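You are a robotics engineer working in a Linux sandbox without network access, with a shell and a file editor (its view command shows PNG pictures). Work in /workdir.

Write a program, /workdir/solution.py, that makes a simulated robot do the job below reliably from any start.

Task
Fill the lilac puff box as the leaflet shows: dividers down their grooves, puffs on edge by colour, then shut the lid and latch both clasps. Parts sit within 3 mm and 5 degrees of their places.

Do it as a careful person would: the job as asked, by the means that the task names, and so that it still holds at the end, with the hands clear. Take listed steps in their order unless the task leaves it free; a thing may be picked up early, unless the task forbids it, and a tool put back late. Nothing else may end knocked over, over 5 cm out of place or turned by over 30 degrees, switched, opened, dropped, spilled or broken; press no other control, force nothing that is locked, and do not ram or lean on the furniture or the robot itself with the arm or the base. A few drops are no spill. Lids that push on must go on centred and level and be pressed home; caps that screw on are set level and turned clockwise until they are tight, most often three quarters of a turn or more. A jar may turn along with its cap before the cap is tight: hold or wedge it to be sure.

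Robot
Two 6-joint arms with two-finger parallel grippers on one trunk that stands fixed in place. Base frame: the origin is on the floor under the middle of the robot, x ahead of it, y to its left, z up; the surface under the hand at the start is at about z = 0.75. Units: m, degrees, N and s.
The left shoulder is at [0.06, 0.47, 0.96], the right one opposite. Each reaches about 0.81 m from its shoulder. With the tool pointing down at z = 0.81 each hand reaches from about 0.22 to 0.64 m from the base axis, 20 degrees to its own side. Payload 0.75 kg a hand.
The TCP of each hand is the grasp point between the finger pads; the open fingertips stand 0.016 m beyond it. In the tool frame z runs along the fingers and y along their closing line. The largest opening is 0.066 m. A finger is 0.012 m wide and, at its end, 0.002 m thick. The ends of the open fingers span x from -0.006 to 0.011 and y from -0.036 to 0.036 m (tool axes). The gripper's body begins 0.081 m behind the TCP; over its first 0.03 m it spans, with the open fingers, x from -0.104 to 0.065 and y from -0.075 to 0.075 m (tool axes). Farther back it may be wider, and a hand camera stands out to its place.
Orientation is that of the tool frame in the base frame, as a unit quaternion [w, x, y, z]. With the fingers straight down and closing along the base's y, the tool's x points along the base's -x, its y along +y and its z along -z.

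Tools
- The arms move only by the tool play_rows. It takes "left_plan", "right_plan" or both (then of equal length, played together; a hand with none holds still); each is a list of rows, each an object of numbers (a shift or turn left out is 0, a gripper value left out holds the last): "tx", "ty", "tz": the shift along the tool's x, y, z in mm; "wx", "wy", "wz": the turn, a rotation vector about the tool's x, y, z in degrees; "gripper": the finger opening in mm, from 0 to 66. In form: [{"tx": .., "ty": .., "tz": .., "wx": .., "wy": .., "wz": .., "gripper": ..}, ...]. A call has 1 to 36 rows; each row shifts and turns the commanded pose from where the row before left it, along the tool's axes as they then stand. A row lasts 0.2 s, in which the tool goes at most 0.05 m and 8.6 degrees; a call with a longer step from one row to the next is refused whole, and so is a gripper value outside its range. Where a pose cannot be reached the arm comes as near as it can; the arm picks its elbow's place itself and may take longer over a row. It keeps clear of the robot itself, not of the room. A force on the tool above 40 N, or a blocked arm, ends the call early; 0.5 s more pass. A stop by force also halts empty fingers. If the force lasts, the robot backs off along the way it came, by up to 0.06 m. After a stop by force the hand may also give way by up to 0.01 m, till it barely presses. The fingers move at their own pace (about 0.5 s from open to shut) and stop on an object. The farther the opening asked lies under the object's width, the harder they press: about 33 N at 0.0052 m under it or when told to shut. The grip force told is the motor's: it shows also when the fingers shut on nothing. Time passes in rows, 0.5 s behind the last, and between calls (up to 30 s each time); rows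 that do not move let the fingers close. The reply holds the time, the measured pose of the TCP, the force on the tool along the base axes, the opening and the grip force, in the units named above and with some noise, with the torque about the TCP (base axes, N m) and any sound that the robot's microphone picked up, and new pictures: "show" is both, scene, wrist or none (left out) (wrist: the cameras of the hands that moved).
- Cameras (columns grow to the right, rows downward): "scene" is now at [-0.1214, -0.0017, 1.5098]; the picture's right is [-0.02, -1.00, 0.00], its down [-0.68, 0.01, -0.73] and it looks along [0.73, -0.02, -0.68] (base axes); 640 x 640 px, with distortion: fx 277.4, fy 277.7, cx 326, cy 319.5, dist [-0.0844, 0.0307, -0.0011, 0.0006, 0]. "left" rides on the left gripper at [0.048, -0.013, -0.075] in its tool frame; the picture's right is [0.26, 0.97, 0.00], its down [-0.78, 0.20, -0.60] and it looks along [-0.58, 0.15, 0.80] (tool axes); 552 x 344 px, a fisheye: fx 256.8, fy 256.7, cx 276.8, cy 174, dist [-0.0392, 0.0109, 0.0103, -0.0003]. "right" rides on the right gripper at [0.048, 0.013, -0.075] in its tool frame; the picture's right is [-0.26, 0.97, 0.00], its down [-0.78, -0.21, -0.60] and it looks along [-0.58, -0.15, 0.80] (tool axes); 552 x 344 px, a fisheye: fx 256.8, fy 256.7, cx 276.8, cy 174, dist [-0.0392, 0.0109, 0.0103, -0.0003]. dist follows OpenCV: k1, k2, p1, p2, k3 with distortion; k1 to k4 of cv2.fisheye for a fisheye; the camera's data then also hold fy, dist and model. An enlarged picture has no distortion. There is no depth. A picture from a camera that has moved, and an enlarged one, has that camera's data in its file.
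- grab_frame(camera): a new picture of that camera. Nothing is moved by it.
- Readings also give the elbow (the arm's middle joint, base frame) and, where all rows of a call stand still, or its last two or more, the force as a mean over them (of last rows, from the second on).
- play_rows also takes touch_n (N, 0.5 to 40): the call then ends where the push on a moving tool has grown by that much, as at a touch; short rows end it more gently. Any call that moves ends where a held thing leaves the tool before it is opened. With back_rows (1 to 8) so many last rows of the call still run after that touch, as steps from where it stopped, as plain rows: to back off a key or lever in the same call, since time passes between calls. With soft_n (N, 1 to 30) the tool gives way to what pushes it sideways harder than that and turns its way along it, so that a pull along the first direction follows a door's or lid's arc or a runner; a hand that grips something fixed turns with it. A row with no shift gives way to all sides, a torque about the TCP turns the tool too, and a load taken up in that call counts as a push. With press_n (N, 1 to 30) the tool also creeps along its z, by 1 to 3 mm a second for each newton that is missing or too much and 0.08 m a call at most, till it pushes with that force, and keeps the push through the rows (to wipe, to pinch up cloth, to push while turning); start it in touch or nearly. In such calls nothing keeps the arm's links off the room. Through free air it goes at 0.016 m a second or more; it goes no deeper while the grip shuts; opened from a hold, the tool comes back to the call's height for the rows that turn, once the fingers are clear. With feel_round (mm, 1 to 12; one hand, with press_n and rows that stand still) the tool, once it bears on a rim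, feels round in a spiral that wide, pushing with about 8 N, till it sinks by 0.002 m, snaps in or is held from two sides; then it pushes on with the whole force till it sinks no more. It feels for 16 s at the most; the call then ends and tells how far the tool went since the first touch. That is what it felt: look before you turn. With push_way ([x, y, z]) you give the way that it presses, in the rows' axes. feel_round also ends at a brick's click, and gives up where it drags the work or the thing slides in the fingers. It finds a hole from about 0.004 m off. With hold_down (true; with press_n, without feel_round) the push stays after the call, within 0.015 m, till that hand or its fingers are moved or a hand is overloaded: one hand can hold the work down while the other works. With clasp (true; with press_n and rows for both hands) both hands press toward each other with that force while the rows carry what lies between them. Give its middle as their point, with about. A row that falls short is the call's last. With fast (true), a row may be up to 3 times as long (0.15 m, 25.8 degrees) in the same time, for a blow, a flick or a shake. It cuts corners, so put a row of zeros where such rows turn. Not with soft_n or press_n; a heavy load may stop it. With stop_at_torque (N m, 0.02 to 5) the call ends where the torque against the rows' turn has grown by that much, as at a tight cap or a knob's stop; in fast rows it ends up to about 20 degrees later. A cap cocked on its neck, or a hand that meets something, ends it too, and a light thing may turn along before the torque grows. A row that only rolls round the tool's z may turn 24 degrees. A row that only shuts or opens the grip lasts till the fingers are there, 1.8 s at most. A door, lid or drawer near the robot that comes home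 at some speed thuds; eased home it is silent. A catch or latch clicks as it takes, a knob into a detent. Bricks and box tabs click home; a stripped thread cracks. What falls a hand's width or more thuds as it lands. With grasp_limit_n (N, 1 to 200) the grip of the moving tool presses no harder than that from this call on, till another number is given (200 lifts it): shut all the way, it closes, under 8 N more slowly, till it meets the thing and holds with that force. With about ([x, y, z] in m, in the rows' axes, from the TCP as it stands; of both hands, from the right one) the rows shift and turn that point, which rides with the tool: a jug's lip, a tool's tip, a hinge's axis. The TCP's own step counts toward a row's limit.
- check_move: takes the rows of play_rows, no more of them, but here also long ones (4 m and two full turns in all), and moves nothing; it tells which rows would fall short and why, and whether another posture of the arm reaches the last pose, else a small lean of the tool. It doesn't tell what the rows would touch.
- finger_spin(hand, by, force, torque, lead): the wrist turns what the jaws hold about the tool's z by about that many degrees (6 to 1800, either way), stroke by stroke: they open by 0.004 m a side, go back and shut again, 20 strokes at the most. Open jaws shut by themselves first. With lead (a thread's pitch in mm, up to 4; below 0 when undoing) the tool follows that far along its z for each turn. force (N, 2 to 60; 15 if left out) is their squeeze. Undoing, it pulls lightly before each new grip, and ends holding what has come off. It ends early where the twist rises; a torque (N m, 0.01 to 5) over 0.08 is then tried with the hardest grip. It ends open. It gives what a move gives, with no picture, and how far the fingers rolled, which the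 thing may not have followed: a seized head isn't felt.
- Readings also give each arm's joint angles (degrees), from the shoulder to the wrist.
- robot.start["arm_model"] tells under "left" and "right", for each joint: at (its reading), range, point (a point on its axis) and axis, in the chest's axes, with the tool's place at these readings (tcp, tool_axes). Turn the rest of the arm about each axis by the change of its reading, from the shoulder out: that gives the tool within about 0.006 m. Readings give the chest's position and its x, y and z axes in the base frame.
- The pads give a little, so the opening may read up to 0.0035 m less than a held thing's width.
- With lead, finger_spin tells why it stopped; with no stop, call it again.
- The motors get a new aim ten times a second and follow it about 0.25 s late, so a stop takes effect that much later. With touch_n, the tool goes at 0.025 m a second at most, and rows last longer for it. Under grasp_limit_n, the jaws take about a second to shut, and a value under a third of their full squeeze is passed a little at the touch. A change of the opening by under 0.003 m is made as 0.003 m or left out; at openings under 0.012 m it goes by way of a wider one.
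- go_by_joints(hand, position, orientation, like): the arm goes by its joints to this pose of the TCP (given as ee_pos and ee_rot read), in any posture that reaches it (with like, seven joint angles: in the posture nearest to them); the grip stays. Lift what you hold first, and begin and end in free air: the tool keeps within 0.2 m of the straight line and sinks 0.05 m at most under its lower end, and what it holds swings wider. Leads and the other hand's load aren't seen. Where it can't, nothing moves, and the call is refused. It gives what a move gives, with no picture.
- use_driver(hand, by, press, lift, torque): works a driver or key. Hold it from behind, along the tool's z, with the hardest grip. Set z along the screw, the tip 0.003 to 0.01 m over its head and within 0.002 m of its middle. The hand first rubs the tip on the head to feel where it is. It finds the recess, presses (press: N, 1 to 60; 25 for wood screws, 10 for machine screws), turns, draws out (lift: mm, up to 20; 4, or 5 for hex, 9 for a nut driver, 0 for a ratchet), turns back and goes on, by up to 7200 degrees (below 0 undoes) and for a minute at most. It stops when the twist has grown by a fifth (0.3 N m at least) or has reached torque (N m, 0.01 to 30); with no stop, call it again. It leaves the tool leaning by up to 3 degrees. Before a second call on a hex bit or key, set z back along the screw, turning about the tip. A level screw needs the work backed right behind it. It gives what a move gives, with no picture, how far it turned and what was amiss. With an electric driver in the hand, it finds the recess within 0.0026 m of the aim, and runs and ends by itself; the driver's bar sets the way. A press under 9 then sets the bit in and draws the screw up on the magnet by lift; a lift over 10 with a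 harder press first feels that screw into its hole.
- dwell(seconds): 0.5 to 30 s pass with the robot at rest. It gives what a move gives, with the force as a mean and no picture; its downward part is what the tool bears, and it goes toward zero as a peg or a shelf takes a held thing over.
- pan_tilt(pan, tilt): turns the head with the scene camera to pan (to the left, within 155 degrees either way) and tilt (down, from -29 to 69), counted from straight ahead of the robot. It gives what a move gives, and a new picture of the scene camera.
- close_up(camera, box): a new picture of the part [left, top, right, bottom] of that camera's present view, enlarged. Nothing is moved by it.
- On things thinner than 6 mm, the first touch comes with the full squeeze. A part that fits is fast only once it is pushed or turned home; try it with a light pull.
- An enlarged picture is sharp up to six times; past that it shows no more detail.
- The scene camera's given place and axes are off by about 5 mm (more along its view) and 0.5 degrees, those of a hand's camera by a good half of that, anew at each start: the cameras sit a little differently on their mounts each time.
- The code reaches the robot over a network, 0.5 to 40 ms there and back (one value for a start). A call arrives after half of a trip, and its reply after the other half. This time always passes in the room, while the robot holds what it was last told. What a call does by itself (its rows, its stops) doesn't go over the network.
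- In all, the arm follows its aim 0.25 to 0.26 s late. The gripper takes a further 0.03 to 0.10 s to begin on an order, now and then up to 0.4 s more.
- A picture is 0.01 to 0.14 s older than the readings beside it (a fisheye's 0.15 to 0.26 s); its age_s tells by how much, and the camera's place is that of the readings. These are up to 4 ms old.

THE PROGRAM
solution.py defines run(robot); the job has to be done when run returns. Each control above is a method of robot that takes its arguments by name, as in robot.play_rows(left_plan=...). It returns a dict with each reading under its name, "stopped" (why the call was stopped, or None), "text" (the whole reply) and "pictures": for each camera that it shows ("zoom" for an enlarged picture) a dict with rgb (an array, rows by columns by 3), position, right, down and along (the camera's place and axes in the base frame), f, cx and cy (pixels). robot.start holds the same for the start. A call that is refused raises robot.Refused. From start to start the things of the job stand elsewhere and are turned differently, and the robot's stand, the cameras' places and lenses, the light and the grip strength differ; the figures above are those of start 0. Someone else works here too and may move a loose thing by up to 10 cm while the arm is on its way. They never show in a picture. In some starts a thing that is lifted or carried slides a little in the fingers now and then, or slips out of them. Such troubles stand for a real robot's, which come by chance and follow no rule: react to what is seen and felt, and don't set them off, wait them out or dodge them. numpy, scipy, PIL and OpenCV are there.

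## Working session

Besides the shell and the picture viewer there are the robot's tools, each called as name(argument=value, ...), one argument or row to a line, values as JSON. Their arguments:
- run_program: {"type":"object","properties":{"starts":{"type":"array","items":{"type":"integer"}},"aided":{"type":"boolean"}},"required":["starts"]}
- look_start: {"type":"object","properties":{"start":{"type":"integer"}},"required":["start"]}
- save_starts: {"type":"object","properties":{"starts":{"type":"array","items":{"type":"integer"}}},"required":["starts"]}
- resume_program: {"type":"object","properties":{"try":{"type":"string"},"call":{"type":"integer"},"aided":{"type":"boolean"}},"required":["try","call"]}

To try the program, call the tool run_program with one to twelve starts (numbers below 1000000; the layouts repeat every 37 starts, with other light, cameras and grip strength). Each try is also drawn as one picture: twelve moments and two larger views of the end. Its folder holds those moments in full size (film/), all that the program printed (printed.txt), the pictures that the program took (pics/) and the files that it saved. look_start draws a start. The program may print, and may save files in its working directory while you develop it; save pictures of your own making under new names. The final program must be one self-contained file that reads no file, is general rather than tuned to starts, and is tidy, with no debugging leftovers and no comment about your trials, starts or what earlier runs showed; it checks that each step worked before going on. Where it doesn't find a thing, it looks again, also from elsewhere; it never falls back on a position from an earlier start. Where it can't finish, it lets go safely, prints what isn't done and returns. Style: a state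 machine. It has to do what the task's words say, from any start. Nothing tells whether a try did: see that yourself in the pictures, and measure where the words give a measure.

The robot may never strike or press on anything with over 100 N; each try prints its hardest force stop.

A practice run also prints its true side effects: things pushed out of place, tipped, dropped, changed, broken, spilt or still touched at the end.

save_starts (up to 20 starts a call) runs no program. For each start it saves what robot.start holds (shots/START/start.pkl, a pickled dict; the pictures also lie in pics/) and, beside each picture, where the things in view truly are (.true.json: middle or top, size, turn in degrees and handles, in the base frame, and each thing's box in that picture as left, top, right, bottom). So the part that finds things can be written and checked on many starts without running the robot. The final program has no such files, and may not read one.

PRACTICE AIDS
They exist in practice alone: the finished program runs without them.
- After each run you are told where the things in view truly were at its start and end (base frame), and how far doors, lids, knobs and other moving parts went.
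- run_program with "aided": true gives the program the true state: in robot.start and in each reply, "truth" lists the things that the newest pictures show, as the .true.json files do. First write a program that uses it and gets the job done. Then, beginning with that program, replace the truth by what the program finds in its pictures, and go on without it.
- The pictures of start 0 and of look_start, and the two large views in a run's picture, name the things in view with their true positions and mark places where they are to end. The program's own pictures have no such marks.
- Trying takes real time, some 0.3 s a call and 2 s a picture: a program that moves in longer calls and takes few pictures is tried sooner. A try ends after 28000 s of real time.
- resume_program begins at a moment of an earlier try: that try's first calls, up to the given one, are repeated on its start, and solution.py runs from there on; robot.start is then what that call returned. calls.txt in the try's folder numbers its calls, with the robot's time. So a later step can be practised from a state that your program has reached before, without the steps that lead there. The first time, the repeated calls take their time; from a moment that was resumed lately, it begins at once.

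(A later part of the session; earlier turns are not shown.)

```bash
cd /workdir && cat src/things.py
```

```text
# ---------------------------------------------------------------- the things, in their own frames

TABLE = 0.75
GROOVES = [0.088, 0.044, 0.0, -0.044, -0.088]
SEAT_HEIGHT = 0.031
RIM_HEIGHT = 0.058
CLASPS = [0.075, -0.075]
PUFF_RADIUS = 0.027
PUFF_TINTS = {'brown': (0.40, -0.21), 'purple': (0.28, 0.64), 'pink': (0.73, 0.23),
              'yellow': (0.20, -1.27), 'green': (-0.60, -0.44), 'blue': (-0.50, 0.30)}
RIBBON_WIDTH = 26
FACET = 22.5
LEAFLET_ORDER = ['brown', 'purple', 'pink', 'yellow', 'green', 'blue']
PLACES = [(colour, 0.11 - 0.044 * k + side) for k, colour in enumerate(LEAFLET_ORDER) for side in (0.0088, -0.0088)]
HINGE = shift(0.053, 0, 0.0582)
WIDE = 0.03
DIVIDER_GRIP = 0.009
PUFF_GRIP = 0.018


def edge_points(a, b, inward, spacing):
    side = line_points(a, b, spacing)
    return np.hstack([side, np.tile(inward, (len(side), 1))])


def frame_lines(half_x, half_y, z, gap, spacing):
    """The four straight sides of a level rectangle, with inward directions."""
    sides = [((s * half_x, gap - half_y, z), (s * half_x, half_y - gap, z), (-s, 0, 0)) for s in (-1, 1)]
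    sides += [((gap - half_x, s * half_y, z), (half_x - gap, s * half_y, z), (0, -s, 0)) for s in (-1, 1)]
    return np.vstack([edge_points(*side, spacing) for side in sides])


def moved_lines(T, lines):
    return np.hstack([apply(T, lines[:, :3])] + [lines[:, k:k + 3] @ T[:3, :3].T for k in range(3, lines.shape[1], 3)])


def lid_pose(angle):
    return HINGE @ turn('y', angle) @ inv(HINGE)


def stepped_outline(eye, steps):
    """The outline of a stack of slabs; steps are (half x, half y, z) of their edges."""
    lines = []
    for axis, s in ((0, -1), (0, 1), (1, -1), (1, 1)):
        step = max(steps, key=lambda e: (e[axis] - s * eye[axis]) / (eye[2] - e[2]))
        a, b, inward = np.array(step, float), np.array(step, float), np.zeros(3)
        a[axis] = b[axis] = s * step[axis]
        b[1 - axis] -= 0.004
        a[1 - axis] = -b[1 - axis]
        inward[axis] = -s
        lines.append(edge_points(a, b, inward, 0.006))
    return np.vstack(lines)


def hull_lines(eye, corners, spacing):
    """The outline of a convex body as the eye sees it, with inward directions."""
    rays = unit(corners - eye)
    axes = np.linalg.svd(rays.mean(0)[None])[2]
    seen = rays @ axes[1:].T / np.maximum(rays @ unit(rays.mean(0)), 0.05)[:, None]
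    hull = corners[cv2.convexHull(seen.astype(np.float32), returnPoints=False)[:, 0]]
    lines = np.vstack([line_points(a, b, spacing) for a, b in zip(hull, np.roll(hull, -1, 0))])
    return np.hstack([lines, unit(corners.mean(0) - lines[:, :3])])


def corners_of(xs, ys, zs):
    return np.array([(x, y, z) for x in xs for y in ys for z in zs], float)


def band_lines(eye, centre, count=48):
    """The part of a puff's dark band that faces the eye; the puff's axis is y."""
    a = np.linspace(0, 2 * np.pi, count, endpoint=False)
    out = np.column_stack([np.cos(a), 0 * a, np.sin(a)])
    points = centre + PUFF_RADIUS * out
    lines = np.hstack([points, np.column_stack([-np.sin(a), 0 * a, np.cos(a)])])
    return lines[np.sum(unit(eye - points) * out, 1) > 0.4]


PUFF_SHAPE = (0.0222, 0.0045, 0.008)


def puff_outline(eye, count=56):
    """Points, directions and inward normals of a puff's outline as the eye sees it."""
    flat, round_, half = PUFF_SHAPE
    sight = unit(-eye)
    u = unit(np.cross(sight, [1e-3, 1, 0]))
    a = np.linspace(0, 2 * np.pi, 720, endpoint=False)[:, None]
    across = np.cos(a) * u + np.sin(a) * np.cross(sight, u)
    n = across
    for _ in range(4):
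        stretched = n * [round_, half, round_]
        points = flat * unit(n * [1, 0, 1] + 1e-9) + unit(stretched) * [round_, half, round_]
        size = np.sum(points * across, 1) / (np.linalg.norm(eye) + points @ sight)
        n = unit(across - size[:, None] * sight)
    seen = (points - eye) / ((points - eye) @ sight)[:, None]
    run = np.r_[0, np.cumsum(np.linalg.norm(np.diff(seen, axis=0), axis=1))]
    run = run / run[-1] + 1.5 * a[:, 0] / (2 * np.pi)
    at = np.linspace(0, run[-1], count, endpoint=False)
    points, n = (np.column_stack([np.interp(at, run, c) for c in v.T]) for v in (points, n))
    return np.hstack([points, unit(np.cross(n, points - eye)), -n])


def in_sight(points, eye):
    """Which points, in the box's frame, are not hidden behind a wall or a divider."""
    inside = np.all(np.abs(points) < (0.049, 0.133, RIM_HEIGHT), 1)
    passing = points + (eye - points) * (RIM_HEIGHT - points[:, 2:]) / (eye[2] - points[:, 2:])
    middle = (np.floor(points[:, 1] / 0.044) + 0.5) * 0.044
    return ~inside | (np.abs(passing[:, 0]) < 0.0462) & (np.abs(passing[:, 1] - middle) < 0.0205)


class Divider:
    """A plate that the hand's camera sees almost edge on: its first picture, taken at a known depth, tells how
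    it lies between the pads, and later ones how it has slid in their plane."""
    name = 'divider'
    thinnest, thickest, narrow, squash = 0.0005, 0.004, 1.0, 0.95
    play = np.r_[0.002, 0.0005, 0.00002, np.radians([0.7, 0.7, 0.5]), 0.15]
    later_play = np.r_[0.002, 0.00002, 0.002, np.radians([0.02, 2, 0.02]), 0.1]
    twists, good_share = (-8, 8, -16, 16), 0.8
    half = np.array([0.0465, 0.00115, 0.027])

    def edges(self, view, T, reach):
        eye, (x, y, z) = inv(T)[:3, 3], self.half
        s = np.sign(eye[1])
        sides = [((0.005 - x, d, z), (x - 0.005, d, z), 0.003) for d in (-y, y)]
        sides += [((0.002 - x, s * y, -z), (x - 0.002, s * y, -z), 0.003)]
        for end in (-x, x):
            sides.append(((end, s * y, 0.002 - z), (end, s * y, z - 0.005), 0.002))
            if eye[0] / end > 1.1:
                sides.append(((end, -s * y, 0.002 - z), (end, -s * y, z - 0.005), 0.002))
                sides.append(((end, -y / 3, -z), (end, y / 3, -z), 0.0002))
        lines = np.vstack([line_points(*side) for side in sides])
        return find_steps(view, view.tones, T, lines, reach, 0.04)

    @staticmethod
    def regrip(u, tilt):
        """A way for another hand to take it, picked by three numbers u between -1 and 1:
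        a turn of its frame, and the tool's pose."""
        spin = turn('y', 180 * (u[1] > 0)) @ turn('z', 180 * (u[2] > 0))
        return spin, hand_at(spin @ shift(0.012 * u[0], 0, DIVIDER_GRIP), tilt)


class LooseDivider(Divider):
    """A divider as it shows from any side, to be found and taken up again."""
    corners = corners_of((-1, 1), (0,), (-1, 1))[[0, 2, 3, 1]] * Divider.half
    face = corners_of(np.linspace(-0.8, 0.8, 7), (0,), np.linspace(-0.3, 0.7, 4)) * Divider.half
    doubt = np.r_[0.005, 0.004, 0.005, np.radians([7, 7, 7])]

    def edges(self, view, T, reach):
        eye, (x, y, z) = inv(T)[:3, 3], self.half
        near, lines = np.sign(eye[1]) * y, []
        for s in (-1, 1):
            faces = (near, -near) if s * eye[2] > z + 0.5 * abs(eye[1]) else (-near,) if s * eye[2] > z else (near,)
            lines += [line_points((0.004 - x, face, s * z), (x - 0.004, face, s * z), 0.004) for face in faces]
            face = -near if s * eye[0] > x else near
            lines.append(line_points((s * x, face, 0.004 - z), (s * x, face, z - 0.004), 0.0025))
        lines, P = np.vstack(lines), view.T @ T
        sunk = (apply(P, lines[:, :3])[:, 2] < TABLE + 0.018) & (abs(P[2, 1]) < 0.3) & (P[2, 3] > TABLE + 0.02)
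        return find_steps(view, view.tones, T, lines[~sunk], reach, 0.03)

    def guesses(self, view):
        """Poses near the table in which it would fill plain pale patches of a picture."""
        pale = cv2.GaussianBlur(np.nan_to_num(view.shade - 3 * view.vivid, nan=-3), (0, 0), 1.0)
        outline, found, kept = self.corners[:, [0, 2, 1]].copy(), [], []
        for level in np.r_[-1.0:-0.2:0.1, -0.2:0.4:0.02]:
            for quad, first in product(quadrangles(pale > level), (0, 1)):
                rays = view.rays(np.roll(quad, first, 0))[:, :2].copy()
                solved = cv2.solvePnPGeneric(outline, rays, np.eye(3), None, flags=cv2.SOLVEPNP_IPPE)
                found += [(miss[0] * view.f[0], view.T @ from_vec(np.r_[t[:, 0], r[:, 0]]) @ turn('x', 90))
                          for r, t, miss in zip(*solved[1:])]
        for miss, P in sorted(found, key=lambda guess: guess[0]):
            fresh = all(np.linalg.norm((P - Q)[:3, 3]) > 0.01 or np.abs(np.diag(inv(Q) @ P)).min() < 0.96 for Q in kept)
            if miss < 6 and -0.04 < self.clearance(P) < 0.08 and fresh:
                kept.append(P)
        return kept

    def match(self, view, guess, doubt, reach):
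        """How well it shows near a guessed pose, from 0 to 1, and its pose there; what is hidden counts half."""
        fit = Fit(view, self.edges, lambda x: inv(view.T) @ guess @ from_vec(x), doubt, reach)
        coloured = np.mean(sample(view.vivid, view.pixels(apply(fit.T, self.face))[None]) > 0.15)
        shown = np.sum(fit.met * np.sqrt(fit.found[:, 7])) * min((1 - coloured) / 0.7, 1)
        return (shown + 0.5 * max(50 - len(fit.found), 0)) / max(len(fit.found), 50), view.T @ fit.T

    def sightings(self, views, seats):
        """How well two pictures agree on poses, found from its outline or near some seats, and those poses."""
        cocked = [P @ shift(z=0.01 * abs(s)) @ turn('y', 12 * s) for P in seats for s in (0, -1, 1)]
        for first, second in (views, views[::-1]):
            for guess in self.guesses(first) + cocked:
                quality, P = self.match(first, guess, self.doubt, 10)
                if quality > 0.55:
                    other, P = self.match(second, P, 0.4 * self.doubt, 6)
                    quality, P = self.match(first, P, 0.4 * self.doubt, 6)
                    if self.clearance(P) > -0.012:
                        yield (quality + other) / 2, self.on_table(P)

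    def in_the_air(self, view, guess):
        """Its pose near a rough guess, before dark parts of the robot too, or None; a fit edge on tells nothing."""
        view.hidden = np.zeros((view.h, view.w), bool)
        starts = [guess @ from_vec(RANDOM.normal(size=6) * self.doubt * (1.4, 2.7, 1.4, 0.8, 0.6, 0.6)) for _ in range(80)]
        found = [self.match(view, start, 0.7 * self.doubt, 18) for start in starts]
        quality, P = max(found, key=lambda fit: fit[0] * (abs(unit((inv(fit[1]) @ view.T)[:3, 3])[1]) > 0.12))
        return P if quality > 0.62 else None

    def clearance(self, P):
        """How far its lowest corner is above the table."""
        return apply(P, self.corners)[:, 2].min() - TABLE

    def on_table(self, P):
        """A pose raised out of the table, where it was seen too low."""
        return shift(z=max(self.half[1] - self.clearance(P), 0)) @ P

    def gap(self, points):
        return gap_to_block(points, self.half)

    def by_faces(self, P, u):
        """Ways to take it at P, as for a puff; a hand that comes askew will have to pass it on."""
        across = np.sign(u[0]) * P[:3, 1]
        along = downward(across, 50 * u[1])
        sideways, slopes_ = np.cross(across, along), along @ P[:3, [0, 2]]
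        rim = np.min(self.half[[0, 2]] / (np.abs(slopes_) + 1e-6), 1, keepdims=True)
        tips = P[:3, 3] - (rim - 0.018) * along + 0.018 * u[2] * sideways
        tilt = np.degrees(np.arcsin(np.sign(slopes_[:, 1:]) * (sideways @ P[:3, 2:3]).clip(-1, 1)))
        poses = tool_poses(across, along, tips)
        return 0.018 + 0.004 * u[4], poses, poses, np.minimum(((tilt - 14) / 16) ** 2, 8) + u[2] ** 2

    def by_rim(self, P, u):
        """Likewise across its long edges, near an end, so that the other hand has room in the middle."""
        across = np.sign(u[0]) * P[:3, 2]
        along = downward(across, 40 * u[1])
        tips = P[:3, 3] + 0.028 * np.sign(u[2]) * P[:3, 0] + 0.001 * along
        poses = tool_poses(across, along, tips)
        return 0.0635 + 0.0025 * u[4], poses, poses, 6 + 20 * (along @ P[:3, :1]) ** 2 + (u[4] - 1) ** 2 / 2


class Puff:
    """A foam disc whose axis is y; a grip makes it thinner, or narrower along its x."""
    thinnest, thickest, narrow, squash = 0.005, 0.018, 1.0, 0.97
    play = later_play = np.r_[0.002, 0.0007, 0.002, np.radians([1.5, 0.01, 1.5]), 0.1]
    stances = [turn('z', yaw) @ turn('x', lean) for lean, step in ((0, 30), (30, 45), (60, 72), (90, 360))
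               for yaw in range(0, 360 if lean else 180, step)]

    def __init__(self, colour):
        self.colour, self.name, self.covering = colour, colour + ' puff', None

    def uncovered(self, rows, eye):
        """Leaves out the points that the covering fingers hide."""
        if self.covering is None:
            return rows
        held, opening = self.covering
        return rows[~behind_fingers(apply(held, rows[:, :3]), apply(held, eye), opening)]

    def likeness(self, view):
        if self.colour not in view.likenesses:
            want = np.float32(PUFF_TINTS[self.colour])
            size = np.linalg.norm(want)
            along, across = view.hue @ want / size, view.hue @ (want[::-1] * np.float32([1, -1])) / size
            view.likenesses[self.colour] = (np.minimum(along, size) - np.minimum(np.abs(across), 0.5)) / size
        return view.likenesses[self.colour]

    def colouring(self, view):
        return np.clip(self.likeness(view), 0, 1)

    def patch(self, eye):
        return patch_of(self.uncovered(puff_outline(eye), eye), 0.0015)

    def edges(self, view, T, reach):
        eye = np.linalg.inv(T)[:3, 3]
        rows = find_steps(view, self.likeness(view), T, puff_outline(eye), reach, 0.05)
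        band = band_lines(eye, np.zeros(3), 72)
        if len(band):
            rows = np.vstack([rows, find_ridges(view, view.darkness, T, band, 0.002, reach, 0.08)])
        if view.box is not None:
            rows = rows[in_sight(apply(inv(view.box) @ T, rows[:, :3]), inv(view.box)[:3, 3])]
        return self.uncovered(rows, eye)

    def blank(self, view, T):
        """Leaves a known puff of this colour out of all later fits to a picture."""
        if T[2, 3] > 0.04:
            outline = view.pixels(apply(T, 1.03 * puff_outline(inv(T)[:3, 3])[:, :3]))
            cv2.fillConvexPoly(self.likeness(view), np.rint(outline).astype(np.int32), float('nan'))

    def patches(self, view):
        """Frames just above the table, within the arms' range, where patches of this colour and about this size show."""
        coloured = (self.colouring(view) > 0.62).astype(np.uint8)
        for operation, size in ((cv2.MORPH_OPEN, 3), (cv2.MORPH_CLOSE, 9)):
            coloured = cv2.morphologyEx(coloured, operation, np.ones((size, size), np.uint8))
        stats, middles = (a[1:] for a in cv2.connectedComponentsWithStats(coloured)[2:])
        rays = view.rays(middles) @ view.T[:3, :3].T
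        depths = (TABLE + 0.04 - view.T[2, 3]) / np.minimum(rays[:, 2], -1e-3)
        areas = stats[:, cv2.CC_STAT_AREA] * (depths / view.f[0]) ** 2
        points = view.T[:3, 3] + depths[:, None] * rays
        return [shift(x, y, z) for (x, y, z), area in zip(points, areas)
                if 0.0002 < area < 0.008 and 0.05 < x < 0.8 and abs(y) < 0.8]
< truncated lines 295-311 >
...p.sign(u[0]) * P[:3, 1], 0.023 + 0.005 * u[4]
        along = downward(across, 45 * u[1])
        tips = P[:3, 3] - (0.017 + 0.003 * u[2]) * along + 0.35 * (opening - 0.016) * u[3] * across
        return opening, tool_poses(across, along, tips), tool_poses(across, along, tips), u[2] ** 2

    @staticmethod
    def by_rim(P, u):
        """Likewise across its rim; on the way in, a finger may roll it away from a wall."""
        across = np.cos(np.pi * u[0]) * P[:3, 0] + np.sin(np.pi * u[0]) * P[:3, 2]
        along, aside = downward(across, 45 * u[1]), 0.014 * u[3] ** 3 * across
        tips = P[:3, 3] + (0.002 + 0.004 * u[2]) * along + aside + 0.003 * u[6] * np.cross(across, along)
        entry = tips - (0.016 * along + 0.5 * (1 + u[5]) * aside) * (1 - (along @ P[:3, 1:2]) ** 2)
        poor = 4 + 2 * (u[2] - 0.5) ** 2 + 3 * u[3] ** 6 + u[6] ** 2
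        return 0.061 + 0.005 * u[4], tool_poses(across, along, entry), tool_poses(across, along, tips), poor

    @staticmethod
    def regrip(u, tilt):
        """As for a divider; the other hand comes square to the fingers that hold its rim."""
        spin = turn('y', 20 * u[0] + 180 * (u[1] > 0)) @ turn('z', 180 * (u[2] > 0))
        return spin, hand_at(spin @ shift(z=PUFF_GRIP - 0.004), tilt)

    def ribbon(self, view, T):
        """The angle about the axis at which the ribbon breaks the dark band, or None."""
        eye = inv(T)[:3, 3]
        angles = np.degrees(np.arctan2(eye[0], eye[2])) + np.arange(-52, 45, 0.5)
        a, y = np.radians(angles), np.array([[-0.55], [-0.4], [0.4], [0.55], [-0.1], [0.0], [0.1]])
        r = PUFF_SHAPE[0] + PUFF_SHAPE[1] * np.sqrt(1 - y * y)
        rim = np.dstack([r * np.sin(a), PUFF_SHAPE[2] * self.squash * y + 0 * a, r * np.cos(a)])
        strip = -sample(view.darkness, view.pixels(apply(T, rim)))
        plain = np.nan_to_num(0.5 - np.clip((strip[:4].mean(0) - strip[4:].mean(0)) / 0.45, 0, 1))
        scores = np.convolve(plain, np.ones(2 * RIBBON_WIDTH + 1))
        return angles[0] + (scores.argmax() - RIBBON_WIDTH) / 2 if scores.max() > 3 else None


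def quadrangles(mask):
    """The corners of those middling patches of a mask that have about four sides."""
    mask = cv2.morphologyEx(mask.astype(np.uint8), cv2.MORPH_OPEN, np.ones((5, 5), np.uint8))
    for outline in cv2.findContours(mask, cv2.RETR_LIST, cv2.CHAIN_APPROX_SIMPLE)[0]:
        if 800 < cv2.contourArea(outline) < 60000 and len(cv2.convexHull(outline)) >= 4:
            quad = cv2.approxPolyN(outline.astype(np.float32), 4).reshape(-1, 2)
            if len(quad) == 4 and cv2.contourArea(outline) > 0.8 * cv2.contourArea(quad):
                yield quad


def downward(across, tilts):
    """Directions square to the given ones, tilted away from the steepest."""
    level = unit(np.cross(across, [1e-4, 0, 1]))
    return np.cos(np.radians(tilts)) * np.cross(across, level) + np.sin(np.radians(tilts)) * level


def tool_poses(across, along, tips):
    T = np.tile(np.eye(4), (len(tips), 1, 1))
    T[:, :3] = np.stack([np.cross(across, along), across, along, tips], -1)
    return T @ inv(TIP)


def patch_of(outline, margin):
    """Points just inside and just outside an outline, with their signs."""
    points = [outline[::3, :3] + d * margin * outline[::3, 6:9] for d in (1, 3, -1, -3)]
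    return np.vstack(points), np.repeat([1, 1, -1, -1], len(points[0])) / (2 * len(points[0]))


def behind_fingers(points, eye, opening):
    """Which points, in a tool's frame, its fingers hide from an eye."""
    p = points[:, None] + np.linspace(0, 0.04, 21)[:, None] * unit(eye - points)[:, None]
    x, out, h = p[..., 0], np.abs(p[..., 1]) - opening / 2, TIP[2, 3] - p[..., 2]
    within = (out > -0.0015) & (out < 0.459 * h + 0.004) & (x > -0.003 - 0.354 * h) & (x < 0.011 + 0.189 * h)
    return np.any(within & (h > -0.002), 1)


def finger_lines(eye, opening):
    """The outline of both fingertips in the tool frame, with inward directions."""
    lines = []
    for s in (-1, 1):
        y = s * (opening / 2 - 0.00013)
        near, far = np.array([0.0088, y + s * 0.0017, 0.0164]), np.array([-0.0012, y, 0.0164])
        pieces = [(near, near + 0.026 * np.array([0.189, s * 0.459, -1]), (-1, 0, 0))]
        if s * (y - eye[1]) > 0.004:
            pieces += [(far, far + 0.026 * np.array([-0.354, s * 0.097, -1]), (0, s, 0)),
                       (far + [0.001, 0, 0], far + [0.009, 0, 0], (0, s, 0))]
        lines += [edge_points(a, b, inward, np.linalg.norm(b - a) / 12)[1:] for a, b, inward in pieces]
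    return np.vstack(lines)


class Box:
    name = 'box'
    turns = range(-75, 76, 15)

    def __init__(self):
        self.pose = self.home = self.viewer = None
        self.lid, self.dividers, self.puffs, self.latched = 180.0, set(), {}, set()
        rim, lid_rim = frame_lines(0.0489, 0.13315, 0.0565, 0.007, 0.004), frame_lines(0.0489, 0.1332, 0.06015, 0.007, 0.007)
        self.rim, self.lid_rim = (lines[self.plain(lines)] for lines in (rim, lid_rim))
        self.ribs = np.vstack([line_points((x, y + d, 0.005), (x, y + d, 0.045), 0.007)
                               for x in (-0.0446, 0.0446) for y in GROOVES for d in (-0.003, 0.003)])

    @staticmethod
    def plain(lines):
        """Which points of a rim are clear of the catches and the hinges."""
        x, y = lines[:, 0], np.abs(lines[:, 1])
        catch = (x < -0.048) & (np.abs(y - 0.075) < 0.016)
        hinge = (x > 0.048) & ((y < 0.012) | (np.abs(y - 0.096) < 0.012))
        return ~catch & ~hinge

    def colouring(self, view):
        return np.clip(view.lilac / 0.09, 0, 1) * (np.abs(view.tint[..., 0] - 0.05) < 0.15)

    def patch(self, eye):
        body = stepped_outline(eye, [(0.05, 0.134, 0.0), (0.05, 0.134, 0.058)])
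        if self.lid > 150:
            lid = stepped_outline(eye - [0.106, 0, 0], [(0.05, 0.134, 0.047), (0.05, 0.134, 0.058)])
            body = np.vstack([body[body[:, 6] >= 0], moved_lines(shift(0.106), lid[lid[:, 6] <= 0])])
        return patch_of(body, 0.006)

    def edges(self, view, T, reach):
        return (self.open_edges if self.lid else self.shut_edges)(view, T, reach)

    def gap(self, points, at):
        """Signed distances from the open box; for a part at a point within it, all but that hollow counts as solid."""
        over = points[..., 2] - RIM_HEIGHT
        if abs(at[1]) < 0.1327 and abs(at[0]) < 0.049:
            walls = [-0.1327, 0.1327] + [GROOVES[k] for k in self.dividers]
            low, high = max(y for y in walls if y <= at[1]), min(y for y in walls if y > at[1])
            hollow = gap_to_block(points - (0, (low + high) / 2, 1.004), (0.0472, (high - low) / 2 - 0.00115, 1))
            ribs = [gap_to_block(np.abs(points - (0, y, 0)) - (0.045, 0, 0), (0.002, 0.004, 0.05)) for y in GROOVES]
            return np.min([np.maximum(over, -hollow)] + ribs, 0)
        if abs(at[1]) < 0.1327 and abs(at[0] - 0.106) < 0.049:
            return np.maximum(over, -gap_to_block(points - (0.106, 0, 1.048), (0.0472, 0.1315, 1)))
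        return gap_to_block(points - (0.053, 0, 0), (0.1036, 0.135, RIM_HEIGHT))

    def floor(self, point):
        """The height of the lowest surface under a point of the base frame."""
        return 0.004 * np.all(np.abs(apply(inv(self.pose), point)[:2]) < (0.049, 0.133))

    def divider_offset(self, view, camera, k):
        """How far from its seat a divider's top edge shows to a camera that stands beside it, or None."""
        T = inv(camera) @ self.pose
        eye = inv(T)[:3, 3]
        y = GROOVES[k] + np.sign(GROOVES[k] - eye[1]) * Divider.half[1]
        top = edge_points((-0.04, y, RIM_HEIGHT), (0.04, y, RIM_HEIGHT), (0, eye[1] - y, 0), 0.003)
        reach = np.ceil(0.0045 * view.f[0] / np.linalg.norm(top[:, :3].mean(0) - eye))
        found = best_peaks(find_steps(view, -view.lilac, T, top, reach, 0.02))
        rays = view.rays(found[found[:, 7] > 0, 3:5]) @ T[:3, :3]
        offsets = eye[1] + rays[:, 1] * (RIM_HEIGHT - eye[2]) / rays[:, 2] - y
        return float(np.percentile(np.abs(offsets), 60)) if len(offsets) >= 8 else None

    def clasp_front(self, view, camera, y):
        """How far out from the box's middle a yellow clasp stands, or None if none shows."""
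        C = inv(self.pose) @ camera
        rays = view.rays(np.argwhere((view.hue[..., 1] < -0.5) & (view.grey > 0.2))[:, ::-1]) @ C[:3, :3].T
        points = C[:3, 3] + rays * (0.046 - C[2, 3]) / rays[:, 2:]
        out = -points[(np.abs(points[:, 1] - y) < 0.009) & (np.abs(points[:, 0] + 0.075) < 0.025), 0]
        return float(np.percentile(out, 99)) if len(out) > 100 else None

    def shut_edges(self, view, T, reach):
        corners = np.vstack([corners_of((-x, x), (-y, y), (z,)) for x, y, z in (
            (0.0506, 0.131, 0), (0.048, 0.1338, 0), (0.0502, 0.1325, 0.0715), (0.0475, 0.1353, 0.0715))])
        bead = edge_points((-0.0472, -0.12, 0.0694), (-0.0472, 0.12, 0.0694), (-1, 0, 0), 0.005)
        plain = np.where(view.hue[..., 1] < -0.5, np.float32('nan'), view.shade)
        return np.vstack([find_steps(view, view.plastic, T, hull_lines(inv(T)[:3, 3], corners, 0.005), reach, 0.02),
                          find_steps(view, plain, T, bead, reach, 0.04), *self.divider_tops(view, T, reach)])

    def divider_tops(self, view, T, reach):
        tops = [line_points((-0.036, GROOVES[k], RIM_HEIGHT), (0.036, GROOVES[k], RIM_HEIGHT), 0.012) for k in self.dividers]
        return [find_ridges(view, view.shade, T, np.vstack(tops), 0.0023, reach, 0.06)] if tops else []

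    def open_edges(self, view, T, reach):
        eye = inv(T)[:3, 3]
        outside = np.sum((eye - self.rim[:, :3]) * -self.rim[:, 6:9], 1)
        grazing = np.abs(outside) < 0.25 * (eye[2] - 0.0565)
        lines = np.vstack([self.rim[~grazing], moved_lines(lid_pose(self.lid), self.lid_rim)])
        found = [find_ridges(view, view.plastic, T, lines, 0.0035, reach, 0.015)]
        if grazing.any():
            clean = self.rim[grazing]
            clean[:, 6:9] *= np.where(outside[grazing] > 0, -1, 1)[:, None]
            clean[:, :3] -= 0.00183 * clean[:, 6:9]
            found.append(find_steps(view, view.plastic, T, clean, reach, 0.012))
        sight = np.abs(eye - self.ribs[:, :3])
        ribs = self.ribs[(sight[:, 1] < 0.7 * sight[:, 0]) & (sight[:, 0] > 0.3 * sight[:, 2])]
        if len(ribs) and view.f[0] / np.linalg.norm(eye) > 1200:
            found.append(find_ridges(view, view.plastic, T, ribs, 0.0018, reach, 0.012))
        return np.vstack(found + self.divider_tops(view, T, reach))


class Stand:
    """A stepped wooden plate with slots."""
    turns = range(-75, 91, 15)

    def __init__(self):
        self.pose, self.viewer, self.full = None, None, set(range(len(self.slots)))

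    def colouring(self, view):
        return np.clip(np.maximum(view.wood / 0.25, view.vivid / 0.2 - 1.5), 0, 1)

    def patch(self, eye):
        return patch_of(stepped_outline(eye, self.steps), 0.005)

    def gap(self, points, at):
        return np.min([gap_to_block(points, step) for step in self.steps[1:]], 0)

    def edges(self, view, T, reach):
        plate = find_steps(view, view.wood, T, stepped_outline(inv(T)[:3, 3], self.steps), reach, 0.05)
        return np.vstack([plate, self.contents(view, T, reach)]) if self.full else plate


class Rack(Stand):
    name = 'rack'
    steps = [(0.0695, 0.1093, 0.0), (0.0695, 0.1093, 0.008), (0.0595, 0.098, 0.02)]
    slots = [np.array([0.0, y, 0.035]) for y in (0.076, 0.038, 0.0, -0.038, -0.076)]

    def gap(self, points, at):
        return np.min([super().gap(points, at)] + [gap_to_block(points - self.slots[k], Divider.half) for k in self.full], 0)

    def contents(self, view, T, reach):
        tops = [line_points(self.slots[k] + [-0.042, 0, 0.027], self.slots[k] + [0.042, 0, 0.027], 0.006)
                for k in self.full]
        return find_ridges(view, view.shade, T, np.vstack(tops), 0.002, reach, 0.06)


class Tray(Stand):
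    name = 'tray'
    steps = [(0.1215, 0.1092, 0.0), (0.1215, 0.1092, 0.008), (0.1115, 0.099, 0.02)]
    slots = [np.array([x, y, 0.035]) for x in (-0.08, 0.0, 0.08) for y in (0.078, 0.026, -0.026, -0.078)]
    colours = None

    def contents(self, view, T, reach):
        bands = np.vstack([band_lines(inv(T)[:3, 3], self.slots[k], 36) for k in self.full])
        return find_ridges(view, -view.shade, T, bands[bands[:, 2] > 0.025], 0.003, reach, 0.08)

    def sort_colours(self, view, camera):
        """Tells each slot's colour from a picture of the full tray, two puffs to a colour."""
        T = inv(camera) @ self.pose
        tints = []
        for slot in self.slots:
            band = band_lines(inv(T)[:3, 3], slot)[:, :3]
            rim = band[band[:, 2] > 0.035]
            uv = view.pixels(apply(T, np.vstack([rim + [0, d, 0] for d in (-0.004, 0.004)])))
            seen = sample(view.tint, uv[None])[0]
            seen = seen[np.isfinite(seen[:, 0])]
            tints.append(np.median(seen, 0) if len(seen) > 3 else (np.nan, np.nan))
        wanted = np.array([PUFF_TINTS[colour] for colour, _ in PLACES])
        cost = np.nan_to_num(np.linalg.norm(np.array(tints)[:, None] - wanted, axis=2), nan=0.5)
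        self.colours = [PLACES[k][0] for k in linear_sum_assignment(cost)[1]]


def planar(x):
    return flat_pose(x[0], x[1], 0, np.degrees(x[2]))


def find_on_table(view, thing, others):
    """The thing's pose on the table, away from others, from a picture of the head camera; or None.
    Once a hand's camera has seen the thing, it is sought only round that place."""
    xs, ys = np.arange(0.1, 0.8, 0.01), np.arange(-0.7, 0.7, 0.01)
    grid = np.dstack(np.meshgrid(xs, ys, indexing='ij') + (np.full((len(xs), len(ys)), TABLE + 0.02),))
    amount = cv2.GaussianBlur(np.nan_to_num(sample(thing.colouring(view), view.project(grid))), (0, 0), 5)
    for other in others:
        amount[np.linalg.norm(grid - other.pose[:3, 3], axis=2) < 0.2] = 0
    if thing.viewer:
        amount[np.linalg.norm(grid - thing.pose[:3, 3], axis=2) > 0.18] = 0
    trials = []
    for _ in range(1 if thing.viewer else 3):
        centre = grid[np.unravel_index(amount.argmax(), amount.shape)]
        amount[np.linalg.norm(grid - centre, axis=2) < 0.17] = 0
        for yaw in thing.turns:
            seed = flat_pose(centre[0], centre[1], TABLE, yaw)
            x, score = search(view, thing, lambda x: inv(view.T) @ seed @ planar(x), np.array([0.04, 0.03, 0.1]), 500)
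            if score > 0.45 and all(apart(seed @ planar(x), other.pose) > 0.15 for other in others):
                trials.append((score, seed @ planar(x)))
    best, most = None, 0.2
    for _, seed in sorted(trials, key=lambda t: -t[0])[:5]:
        fit = Fit(view, thing.edges, lambda x: inv(view.T) @ seed @ planar(x) @ shift(z=x[3]),
                  np.array([0.01, 0.01, 0.05, 0.002]), 8)
        if fit.share > most and fit.count >= 20:
            best, most = seed @ planar(fit.x), fit.share
    return best
```

```bash
cd /workdir && sed -n 1,420p src/job.py
```

```text
# ---------------------------------------------------------------- the job

CRUISE = 0.125
TILTS = range(0, 45, 4)
TRAY_RIBBON = -95.0
MEETING_TILTS = (78, -25)
LOOSE = np.r_[0.003, 0.003, 0.002, np.radians([2, 0.01, 3]), 0.05]
SEATED = np.r_[0.004, 0.002, 0.0004, np.radians([2, 0.01, 2]), 0.05]
OFFERED = np.r_[0.013, 0.013, 0.009, np.radians([1.5, 0.01, 4])]
OFFERED_ANYHOW = np.r_[0.007, 0.007, 0.007, np.radians([4, 0.01, 4])]
FALLEN = np.r_[0.003, 0.003, 0.003, np.radians([5, 0.01, 5]), 0.03]
ANYHOW = np.r_[0.015, 0.015, 0.005, np.radians([15, 0.01, 15])]
NEARLY = np.r_[0.008, 0.008, 0.004, np.radians([5, 0.01, 5])]
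SEEN_NEARER = 0.001
SIGHT_SLOPE = 0.75
PUFF_TOLERANCE = 0.0015
LONE_PUFF = 0.0115
STRADDLE = 0.062
UNDER_LID = 0.024
LATCHED = 0.064


class Stuck(Exception):
    """A step has failed too often to go on."""


def raised(T, height):
    """A frame moved straight up or down to a height over the table."""
    return shift(z=TABLE + height - T[2, 3]) @ T


def pinch(P, tilt):
    """The tool pose that holds a puff at P by the top of its faces."""
    return hand_at(P @ shift(z=PUFF_GRIP), tilt)


def effort(arm, tilt, *frames, liked=5):
    """How awkward it is for an arm to work at and above frames with its wrist tilted toward the robot."""
    poses = [hand_at(raised(T, height), tilt) for T in frames for height in (0.04, CRUISE)]
    return ((tilt - liked) / 8) ** 2 + 1000 * arm.strain(*poses)


def easiest(arms, *frames):
    """The arm and the tilt that serve some frames best."""
    return min(product(arms, TILTS), key=lambda way: effort(*way, *frames))


def straddle(B, k, arm, lean, x, z):
    """The tool pose with one fingertip at x and z before a clasp of a box at B, and the other over its lid."""
    side = SIDE[arm.name]
    near_tip = B @ shift(x, CLASPS[k] + 0.003 * side, z) @ turn('y', -18)
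    return hand_at(near_tip @ shift(STRADDLE / 2) @ turn('z', -90 * side), lean)


def latching(arms, B, k):
    """The least effort of latching a clasp of a box at B, with its arm and lean."""
    path = (-0.069, 0.116), (-0.065, 0.047)
    ways = [(lean / 10 + 1000 * arm.strain(*(straddle(B, k, arm, lean, x, z) for x, z in path)), arm, lean)
            for arm in (arms if k == 0 else arms[::-1]) for lean in (10, 20, 30, 40)]
    return min(ways, key=lambda way: way[0])


def sighted(eye, T, height):
    """A frame slid along the line of sight to a height over the table."""
    return pose(T[:3, :3], eye + (T[:3, 3] - eye) * (TABLE + height - eye[2]) / (T[2, 3] - eye[2]))


def off_flat(ribbon):
    """The turn about its axis by which a puff misses standing on a flat of its rim."""
    return ribbon % FACET - FACET / 2


class Job:
    """The states are methods, each of which returns the next one."""

    def __init__(self, robot):
        self.robot = robot
        self.arms = self.left, self.right = Arm(robot, 'left'), Arm(robot, 'right')
        self.box, self.rack, self.tray = Box(), Rack(), Tray()
        self.arm, self.goal = self.left, None
        self.strays, self.doubts, self.cramped = [], set(), set()
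        self.first_scene, self.surveyed = None, False
        self.attempts = Counter()

    def run(self):
        """Whatever goes wrong in a state, the hands regroup and the next step is chosen afresh."""
        state = self.begin
        while state != self.finish:
            try:
                state = state()
            except Stuck as stuck:
                print('Giving up:', stuck)
                state = self.finish
            except Exception as trouble:
                state = self.note(trouble)
        self.finish()

    def note(self, trouble):
        print('Trouble:', trouble)
        self.attempts['trouble'] += 1
        if isinstance(trouble, Strayed):
            self.strays.insert(0, trouble)
            self.doubt_puffs(trouble.place, 0.09)
        else:
            self.surveyed = False
        return self.regroup if self.attempts['trouble'] <= 25 else self.finish

    def spend(self, step, limit):
        """Counts an attempt at a step."""
        self.attempts[step] += 1
        if self.attempts[step] > limit:
            raise Stuck('%s has failed %d times' % (step, limit))
        return self.attempts[step]

    # ------------------------------------------------------------ getting about and looking

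    def other(self, arm):
        return self.left if arm is self.right else self.right

    def park(self, arm, far=False):
        rest = shift(0.25, 0.55 * SIDE[arm.name], 1.02) if far else shift(0.3, 0.4 * SIDE[arm.name], 1.0)
        if arm.tool[1, 3] * SIDE[arm.name] < abs(rest[1, 3]) - 0.03 or arm.tool[2, 3] < 0.95:
            arm.rise(CRUISE)
            arm.travel(rest @ DOWN)

    def use(self, arm):
        """Makes an arm the working one and takes the other out of its way."""
        self.arm = arm
        self.park(self.other(arm))
        return arm

    def look(self, thing, half=0.95, needed=True):
        """Updates where a thing and the held part are; returns the picture."""
        view = self.arm.picture(half)
        if not self.arm.locate(thing, view) and needed:
            raise Trouble('the %s is not where it was' % thing.name)
        if self.arm.part:
            self.arm.inspect(view)
        return view

    def approach(self, thing, goal):
        """Brings the hand over a thing, to the tool pose goal(), and looks."""
        arm = self.arm
        arm.rise(CRUISE)
        arm.head_for(thing)
        if thing.name in arm.offsets:
            arm.travel(goal())
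            with suppress(Trouble):
                return self.look(thing)
        self.overlook(thing)
        arm.travel(goal())
        return self.look(thing)

    def head_picture(self, turn_no):
        """A picture of the table with both arms out of the way, from one of three angles."""
        for arm in self.arms:
            self.park(arm, far=True)
        pan, tilt = [(0, 52), (8, 47), (-8, 56)][turn_no % 3]
        scene = View(self.robot.pan_tilt(pan=pan, tilt=tilt)['pictures']['scene'])
        uv = np.clip(scene.project(corners_of((0.2, 0.75), (-0.55, 0.62), (0.78,))), 0, scene.w - 1)
        return View(self.robot.close_up(camera='scene', box=[int(k) for k in (*uv.min(0), *uv.max(0))])['pictures']['zoom'])

    def overlook(self, thing):
        """Finds a thing afresh from high above it."""
        arm, above = self.arm, thing.pose @ shift(z=0.22)
        inward = unit((shoulder(arm.name) - above[:3, 3]) * [1, 1, 0])
        poses = [hand_at(pose(p=d * inward) @ above, tilt) for d in np.arange(0, 0.2, 0.01) for tilt in (10, 0)]
        arm.rise(CRUISE)
        arm.travel(min(poses, key=lambda T: arm.strain(T)))
        view = arm.picture(1.0, -0.3)
        if not arm.locate(thing, view, wide=True):
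            raise Trouble('the %s does not show from above' % thing.name)
        if thing is self.tray and not thing.colours:
            thing.sort_colours(view, arm.tool @ arm.mount)

    # ------------------------------------------------------------ states: beginning, choosing and ending

    def begin(self):
        for arm in self.arms:
            if not arm.calibrate(arm.lens):
                arm.calibrate(View(self.robot.grab_frame(camera=arm.name)['pictures'][arm.name]))
        return self.survey

    def regroup(self):
        """After a trouble: sees what the hands still hold, and frees an empty one from what it may touch."""
        for arm in self.arms:
            arm.recover()
            arm.check_hold()
        for arm in self.arms:
            tips = arm.tool @ TIP
            if tips[2, 3] < TABLE + 0.08:
                self.doubt_puffs(tips, 0.03)
            if not arm.part and arm.squeeze > 2:
                arm.grip(0.066 if arm.width > WIDE else arm.width + 0.01)
            if not arm.part and np.linalg.norm((tips - self.other(arm).tool @ TIP)[:3, 3]) < 0.1:
                arm.withdraw(arm.tool @ shift(z=-0.07))
        return self.choose

    def survey(self):
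        """Finds the things on the table with the head camera; after a trouble, from another angle each time."""
        scene, things = self.head_picture(self.attempts['trouble']), [self.tray, self.box, self.rack]
        self.first_scene = self.first_scene or scene
        for n, thing in enumerate(things):
            found = find_on_table(scene, thing, things[:n])
            if found is not None and (thing.pose is None or apart(found, thing.pose) > 0.02):
                thing.pose = thing.home = found
                for arm in self.arms:
                    arm.offsets.pop(thing.name, None)
            if thing.pose is None:
                raise Trouble('the %s does not show in the head camera' % thing.name)
        self.surveyed = True
        return self.choose

    def choose(self):
        """Picks the next step of the leaflet."""
        box = self.box
        if not self.surveyed:
            return self.survey
        for arm in self.arms:
            if arm.part:
                self.arm = arm
                return self.carry_divider if isinstance(arm.part, Divider) else self.carry_puff
        self.strays.sort(key=lambda stray: stray.laid)
        if self.strays and not self.strays[0].laid:
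            return self.find_divider if isinstance(self.strays[0].part, Divider) else self.find_puff
        if self.doubts:
            return self.check_puffs
        if len(box.dividers) < len(GROOVES):
            return self.fetch_divider
        if not box.puffs and not self.attempts['room']:
            return self.make_room
        if self.misplaced():
            return self.lift_misplaced
        if self.strays:
            return self.find_puff
        if len(box.puffs) < len(PLACES):
            return self.fetch_puff
        if box.lid:
            return self.shut_lid
        return self.latch if len(box.latched) < len(CLASPS) else self.finish

    def finish(self):
        """Puts back what a hand still holds, takes the hands clear and tells what is left."""
        for arm in self.arms:
            with suppress(Trouble, self.robot.Refused):
                arm.recover()
                if arm.part:
                    self.put_back(self.use(arm))
            with suppress(Trouble, self.robot.Refused):
                arm.recover()
                self.park(arm)
        box = self.box
        seated = [k for k, T in box.puffs.items() if k not in self.doubts and np.linalg.norm(T[:2, 3]) < 0.003]
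        left = {'dividers to set in': len(GROOVES) - len(box.dividers), 'puffs to set in place': len(PLACES) - len(seated),
                'lid to shut': int(box.lid > 0), 'clasps to latch': len(CLASPS) - len(box.latched)}
        undone = ', '.join('%d %s' % (count, what) for what, count in left.items() if count)
        print('Not done: ' + undone if undone else 'Done: the box is filled, shut and latched.')

    def put_back(self, arm):
        """Sets the held part down over a free slot of the arm's own stand; returns where."""
        stand = self.rack if arm is self.left else self.tray

        def above(way, height):
            over = stand.pose @ shift(*stand.slots[way[0]]) @ shift(z=height) @ turn('y', way[1])
            return over @ inv(arm.held) if arm.held[2, 2] < -0.5 else hand_at(over @ shift(z=0.025))

        def cost(way):
            free = min([0.07] + [apart(above(way, 0) @ arm.held, stray.place) for stray in self.strays])
            return arm.strain(above(way, 0.015), above(way, 0.08)) - free + 1e-5 * abs(way[1]) + (way[0] in stand.full)

        way = min(product(range(len(stand.slots)), (0, -FACET, FACET) if isinstance(arm.part, Puff) else (0,)), key=cost)
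        self.approach(stand, lambda: above(way, 0.08))
        arm.glide(above(way, 0.015))
        arm.settle(above(way, 0.015), 0.0015, 2)
        arm.release(min(arm.width + 0.016, 0.066))
        return arm.tool @ arm.held

    # ------------------------------------------------------------ states: dividers

    def groove(self, k):
        return self.box.pose @ shift(0, GROOVES[k], SEAT_HEIGHT)

    def divider_grip(self, arm, source, k):
        """The least effort of moving a divider into a groove, with its tilt and how far off the middle it grips."""
        return min((effort(arm, tilt, *(T @ shift(-back) for T in (source, self.groove(k))), liked=12) + 250 * back,
                    tilt, back) for tilt in TILTS for back in (0, 0.015))

    def fetch_divider(self):
        """Fills the grooves from the right; one that the left arm can't reach well is served by way of a nearer one."""
        box, rack = self.box, self.rack
        k = max(set(range(len(GROOVES))) - box.dividers)
        if box.name not in self.left.offsets:
            self.use(self.left)
            self.overlook(box)
        if not rack.full:
            raise Strayed(Divider(), rack.pose @ shift(*rack.slots[0]), 'is missing from the rack')
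        slot = max(rack.full)

        def cost(j):
            onward = 1 + self.divider_grip(self.right, self.groove(j), k)[0] if j < k else 0
            fetching = 1 + self.divider_grip(self.left, rack.pose @ shift(*rack.slots[slot]), j)[0]
            return onward + fetching * (j not in box.dividers)

        j = min(range(k, -1, -1), key=cost)
        if j in box.dividers:
            self.use(self.right)
            self.pull_divider(box, j, k)
        else:
            self.use(self.left)
            self.pull_divider(rack, slot, j)
        return self.seat_divider

    def pull_divider(self, thing, j, k):
        """Grips the divider in a slot of the rack or a groove of the box; one that is missed twice has strayed."""
        arm, self.goal = self.arm, k
        if thing is self.rack:
            slot, filled = shift(*thing.slots[j]), thing.full
        else:
            slot, filled = shift(0, GROOVES[j], SEAT_HEIGHT), thing.dividers
        tilt, back = self.divider_grip(arm, thing.pose @ slot, k)[1:]

        def above(height):
            return hand_at(thing.pose @ slot @ shift(-back, 0, DIVIDER_GRIP + height), tilt)

        arm.grip(0.016)
        self.approach(thing, lambda: above(0.08))
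        arm.glide(above(0.032), step=0.02)
        self.look(thing)
        arm.settle(above(0.032), 0.002)
        arm.glide(above(0.0))
        arm.settle(above(0.0), 0.0012)
        if not arm.take(Divider(), thing.pose @ slot):
            arm.grip(0.016)
            if self.spend('taking divider %d from the %s' % (j, thing.name), 6) % 2:
                raise Trouble('the fingers shut on no divider in the %s' % thing.name)
            filled.discard(j)
            raise Strayed(Divider(), thing.pose @ slot, 'was missed by the fingers again')
        filled.discard(j)

    def carry_divider(self):
        """One that is held askew, or by an arm that reaches no free groove well, goes to the other hand."""
        arm, tips = self.arm, inv(self.arm.held) @ TIP @ DOWN
        strains = {k: arm.strain(*(self.groove(k) @ shift(z=z) @ inv(arm.held) for z in (0, 0.08)))
                   for k in range(len(GROOVES)) if k not in self.box.dividers}
        self.goal = min(strains, key=lambda k: (strains[k], -k))
        tilt = -np.degrees(np.arctan2(tips[0, 2], tips[2, 2]))
        upright = not arm.by_rim and -12 < tilt < 50 and abs(tips[0, 3]) < 0.026 and 0 < tips[2, 3] < 0.02
        log('    carry', arm.name, fmt(tips), strains)
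        return self.seat_divider if upright and strains[self.goal] < 0.012 else self.pass_divider

    def seat_divider(self):
        """The near corner dips in first and draws the box along, so that the far one clears the far rim."""
        arm, box, k = self.use(self.arm), self.box, self.goal
        self.spend('setting in divider %d' % k, 8)

        def corner_at(x, z, dip=0):
            corner = box.pose @ shift(x, GROOVES[k], z) @ turn('y', -dip)
            return corner @ shift(Divider.half[0], 0, Divider.half[2]) @ inv(arm.held)

        self.approach(box, lambda: corner_at(-0.042, 0.082, 7))
        arm.glide(corner_at(-0.0425, 0.063, 7))
        self.look(box, 0.7)
        arm.settle(corner_at(-0.0425, 0.063, 7), 0.0009)
        arm.glide(corner_at(-0.0448, 0.056, 7), corner_at(-0.0492, 0.0505, 7), step=0.003)
        arm.settle(corner_at(-0.0494, 0.0505, 7), 0.0018, 2)
        log('    drawn', fmt(inv(corner_at(-0.0494, 0.0505, 7) @ arm.held) @ arm.tool @ arm.held))
        arm.glide(corner_at(-0.0494, 0.045, 2.5), step=0.003)
        self.look(box, 0.7, needed=False)
        ends = apply(inv(self.groove(k)) @ arm.tool @ arm.held, corners_of((-0.045, 0.045), (0,), (-Divider.half[2],)))
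        log('    ends', ends.ravel() * 1000)
        if arm.trust > 0.38 and np.all(np.abs(ends[:, :2]) < (0.0477, 0.0033)) and ends[:, 2].max() < 0.054 - SEAT_HEIGHT:
            for goal in (corner_at(-0.0463, 0.031), corner_at(-0.0452, 0.008)):
                arm.glide(goal, step=0.008)
                log('    depth', fmt(inv(goal @ arm.held) @ arm.tool @ arm.held))
                if arm.short_of(goal) > 0.009:
                    break
            else:
                return self.leave_divider
        arm.rise(CRUISE)
        return self.seat_divider

    def leave_divider(self):
        """Lets go, and looks whether the divider stands down in its groove."""
        arm, box, k = self.arm, self.box, self.goal
        box.dividers.add(k)
        arm.release(0.012)
        arm.rise(0.085)
        arm.glide(pose(p=0.06 * SIDE[arm.name] * box.pose[:3, 1]) @ arm.tool, step=0.02)
        offset = box.divider_offset(self.look(box), arm.tool @ arm.mount, k)
        log('    seated', k, offset)
        if offset is None or offset > 0.0034:
            box.dividers.discard(k)
            raise Strayed(Divider(), self.groove(k), 'does not show in its groove')
        return self.choose

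    def make_room(self):
        """Slides the box a little by its middle divider, if its clasps lie too near the robot for a hand to get at."""
        box, k = self.box, len(GROOVES) // 2
        self.attempts['room'] += 1

        def cost(B):
            latches = [latching(self.arms, shift(-0.005) @ B, j)[0] for j in range(len(CLASPS))]
            return max(latches) + 6 * (B is not box.pose) + 50 * np.linalg.norm((B - box.pose)[:3, 3])

        goal = min([box.pose] + [shift(d) @ box.home for d in (0.016, 0.025, 0.034)], key=cost)
        if goal is box.pose:
            return self.choose
        log('ROOM', fmt(inv(box.pose) @ goal), cost(box.pose), cost(goal))
        arm = self.use(easiest(self.arms, self.groove(k), goal)[0])
        self.pull_divider(box, k, k)
        arm.glide(shift(z=0.002) @ goal @ inv(box.pose) @ arm.tool, step=0.004)
        moved = arm.tool @ arm.held @ shift(0, -GROOVES[k])
        box.pose = flat_pose(*moved[:2, 3], TABLE, yaw_of(moved))
        return self.leave_divider

    # ------------------------------------------------------------ states: puffs
```

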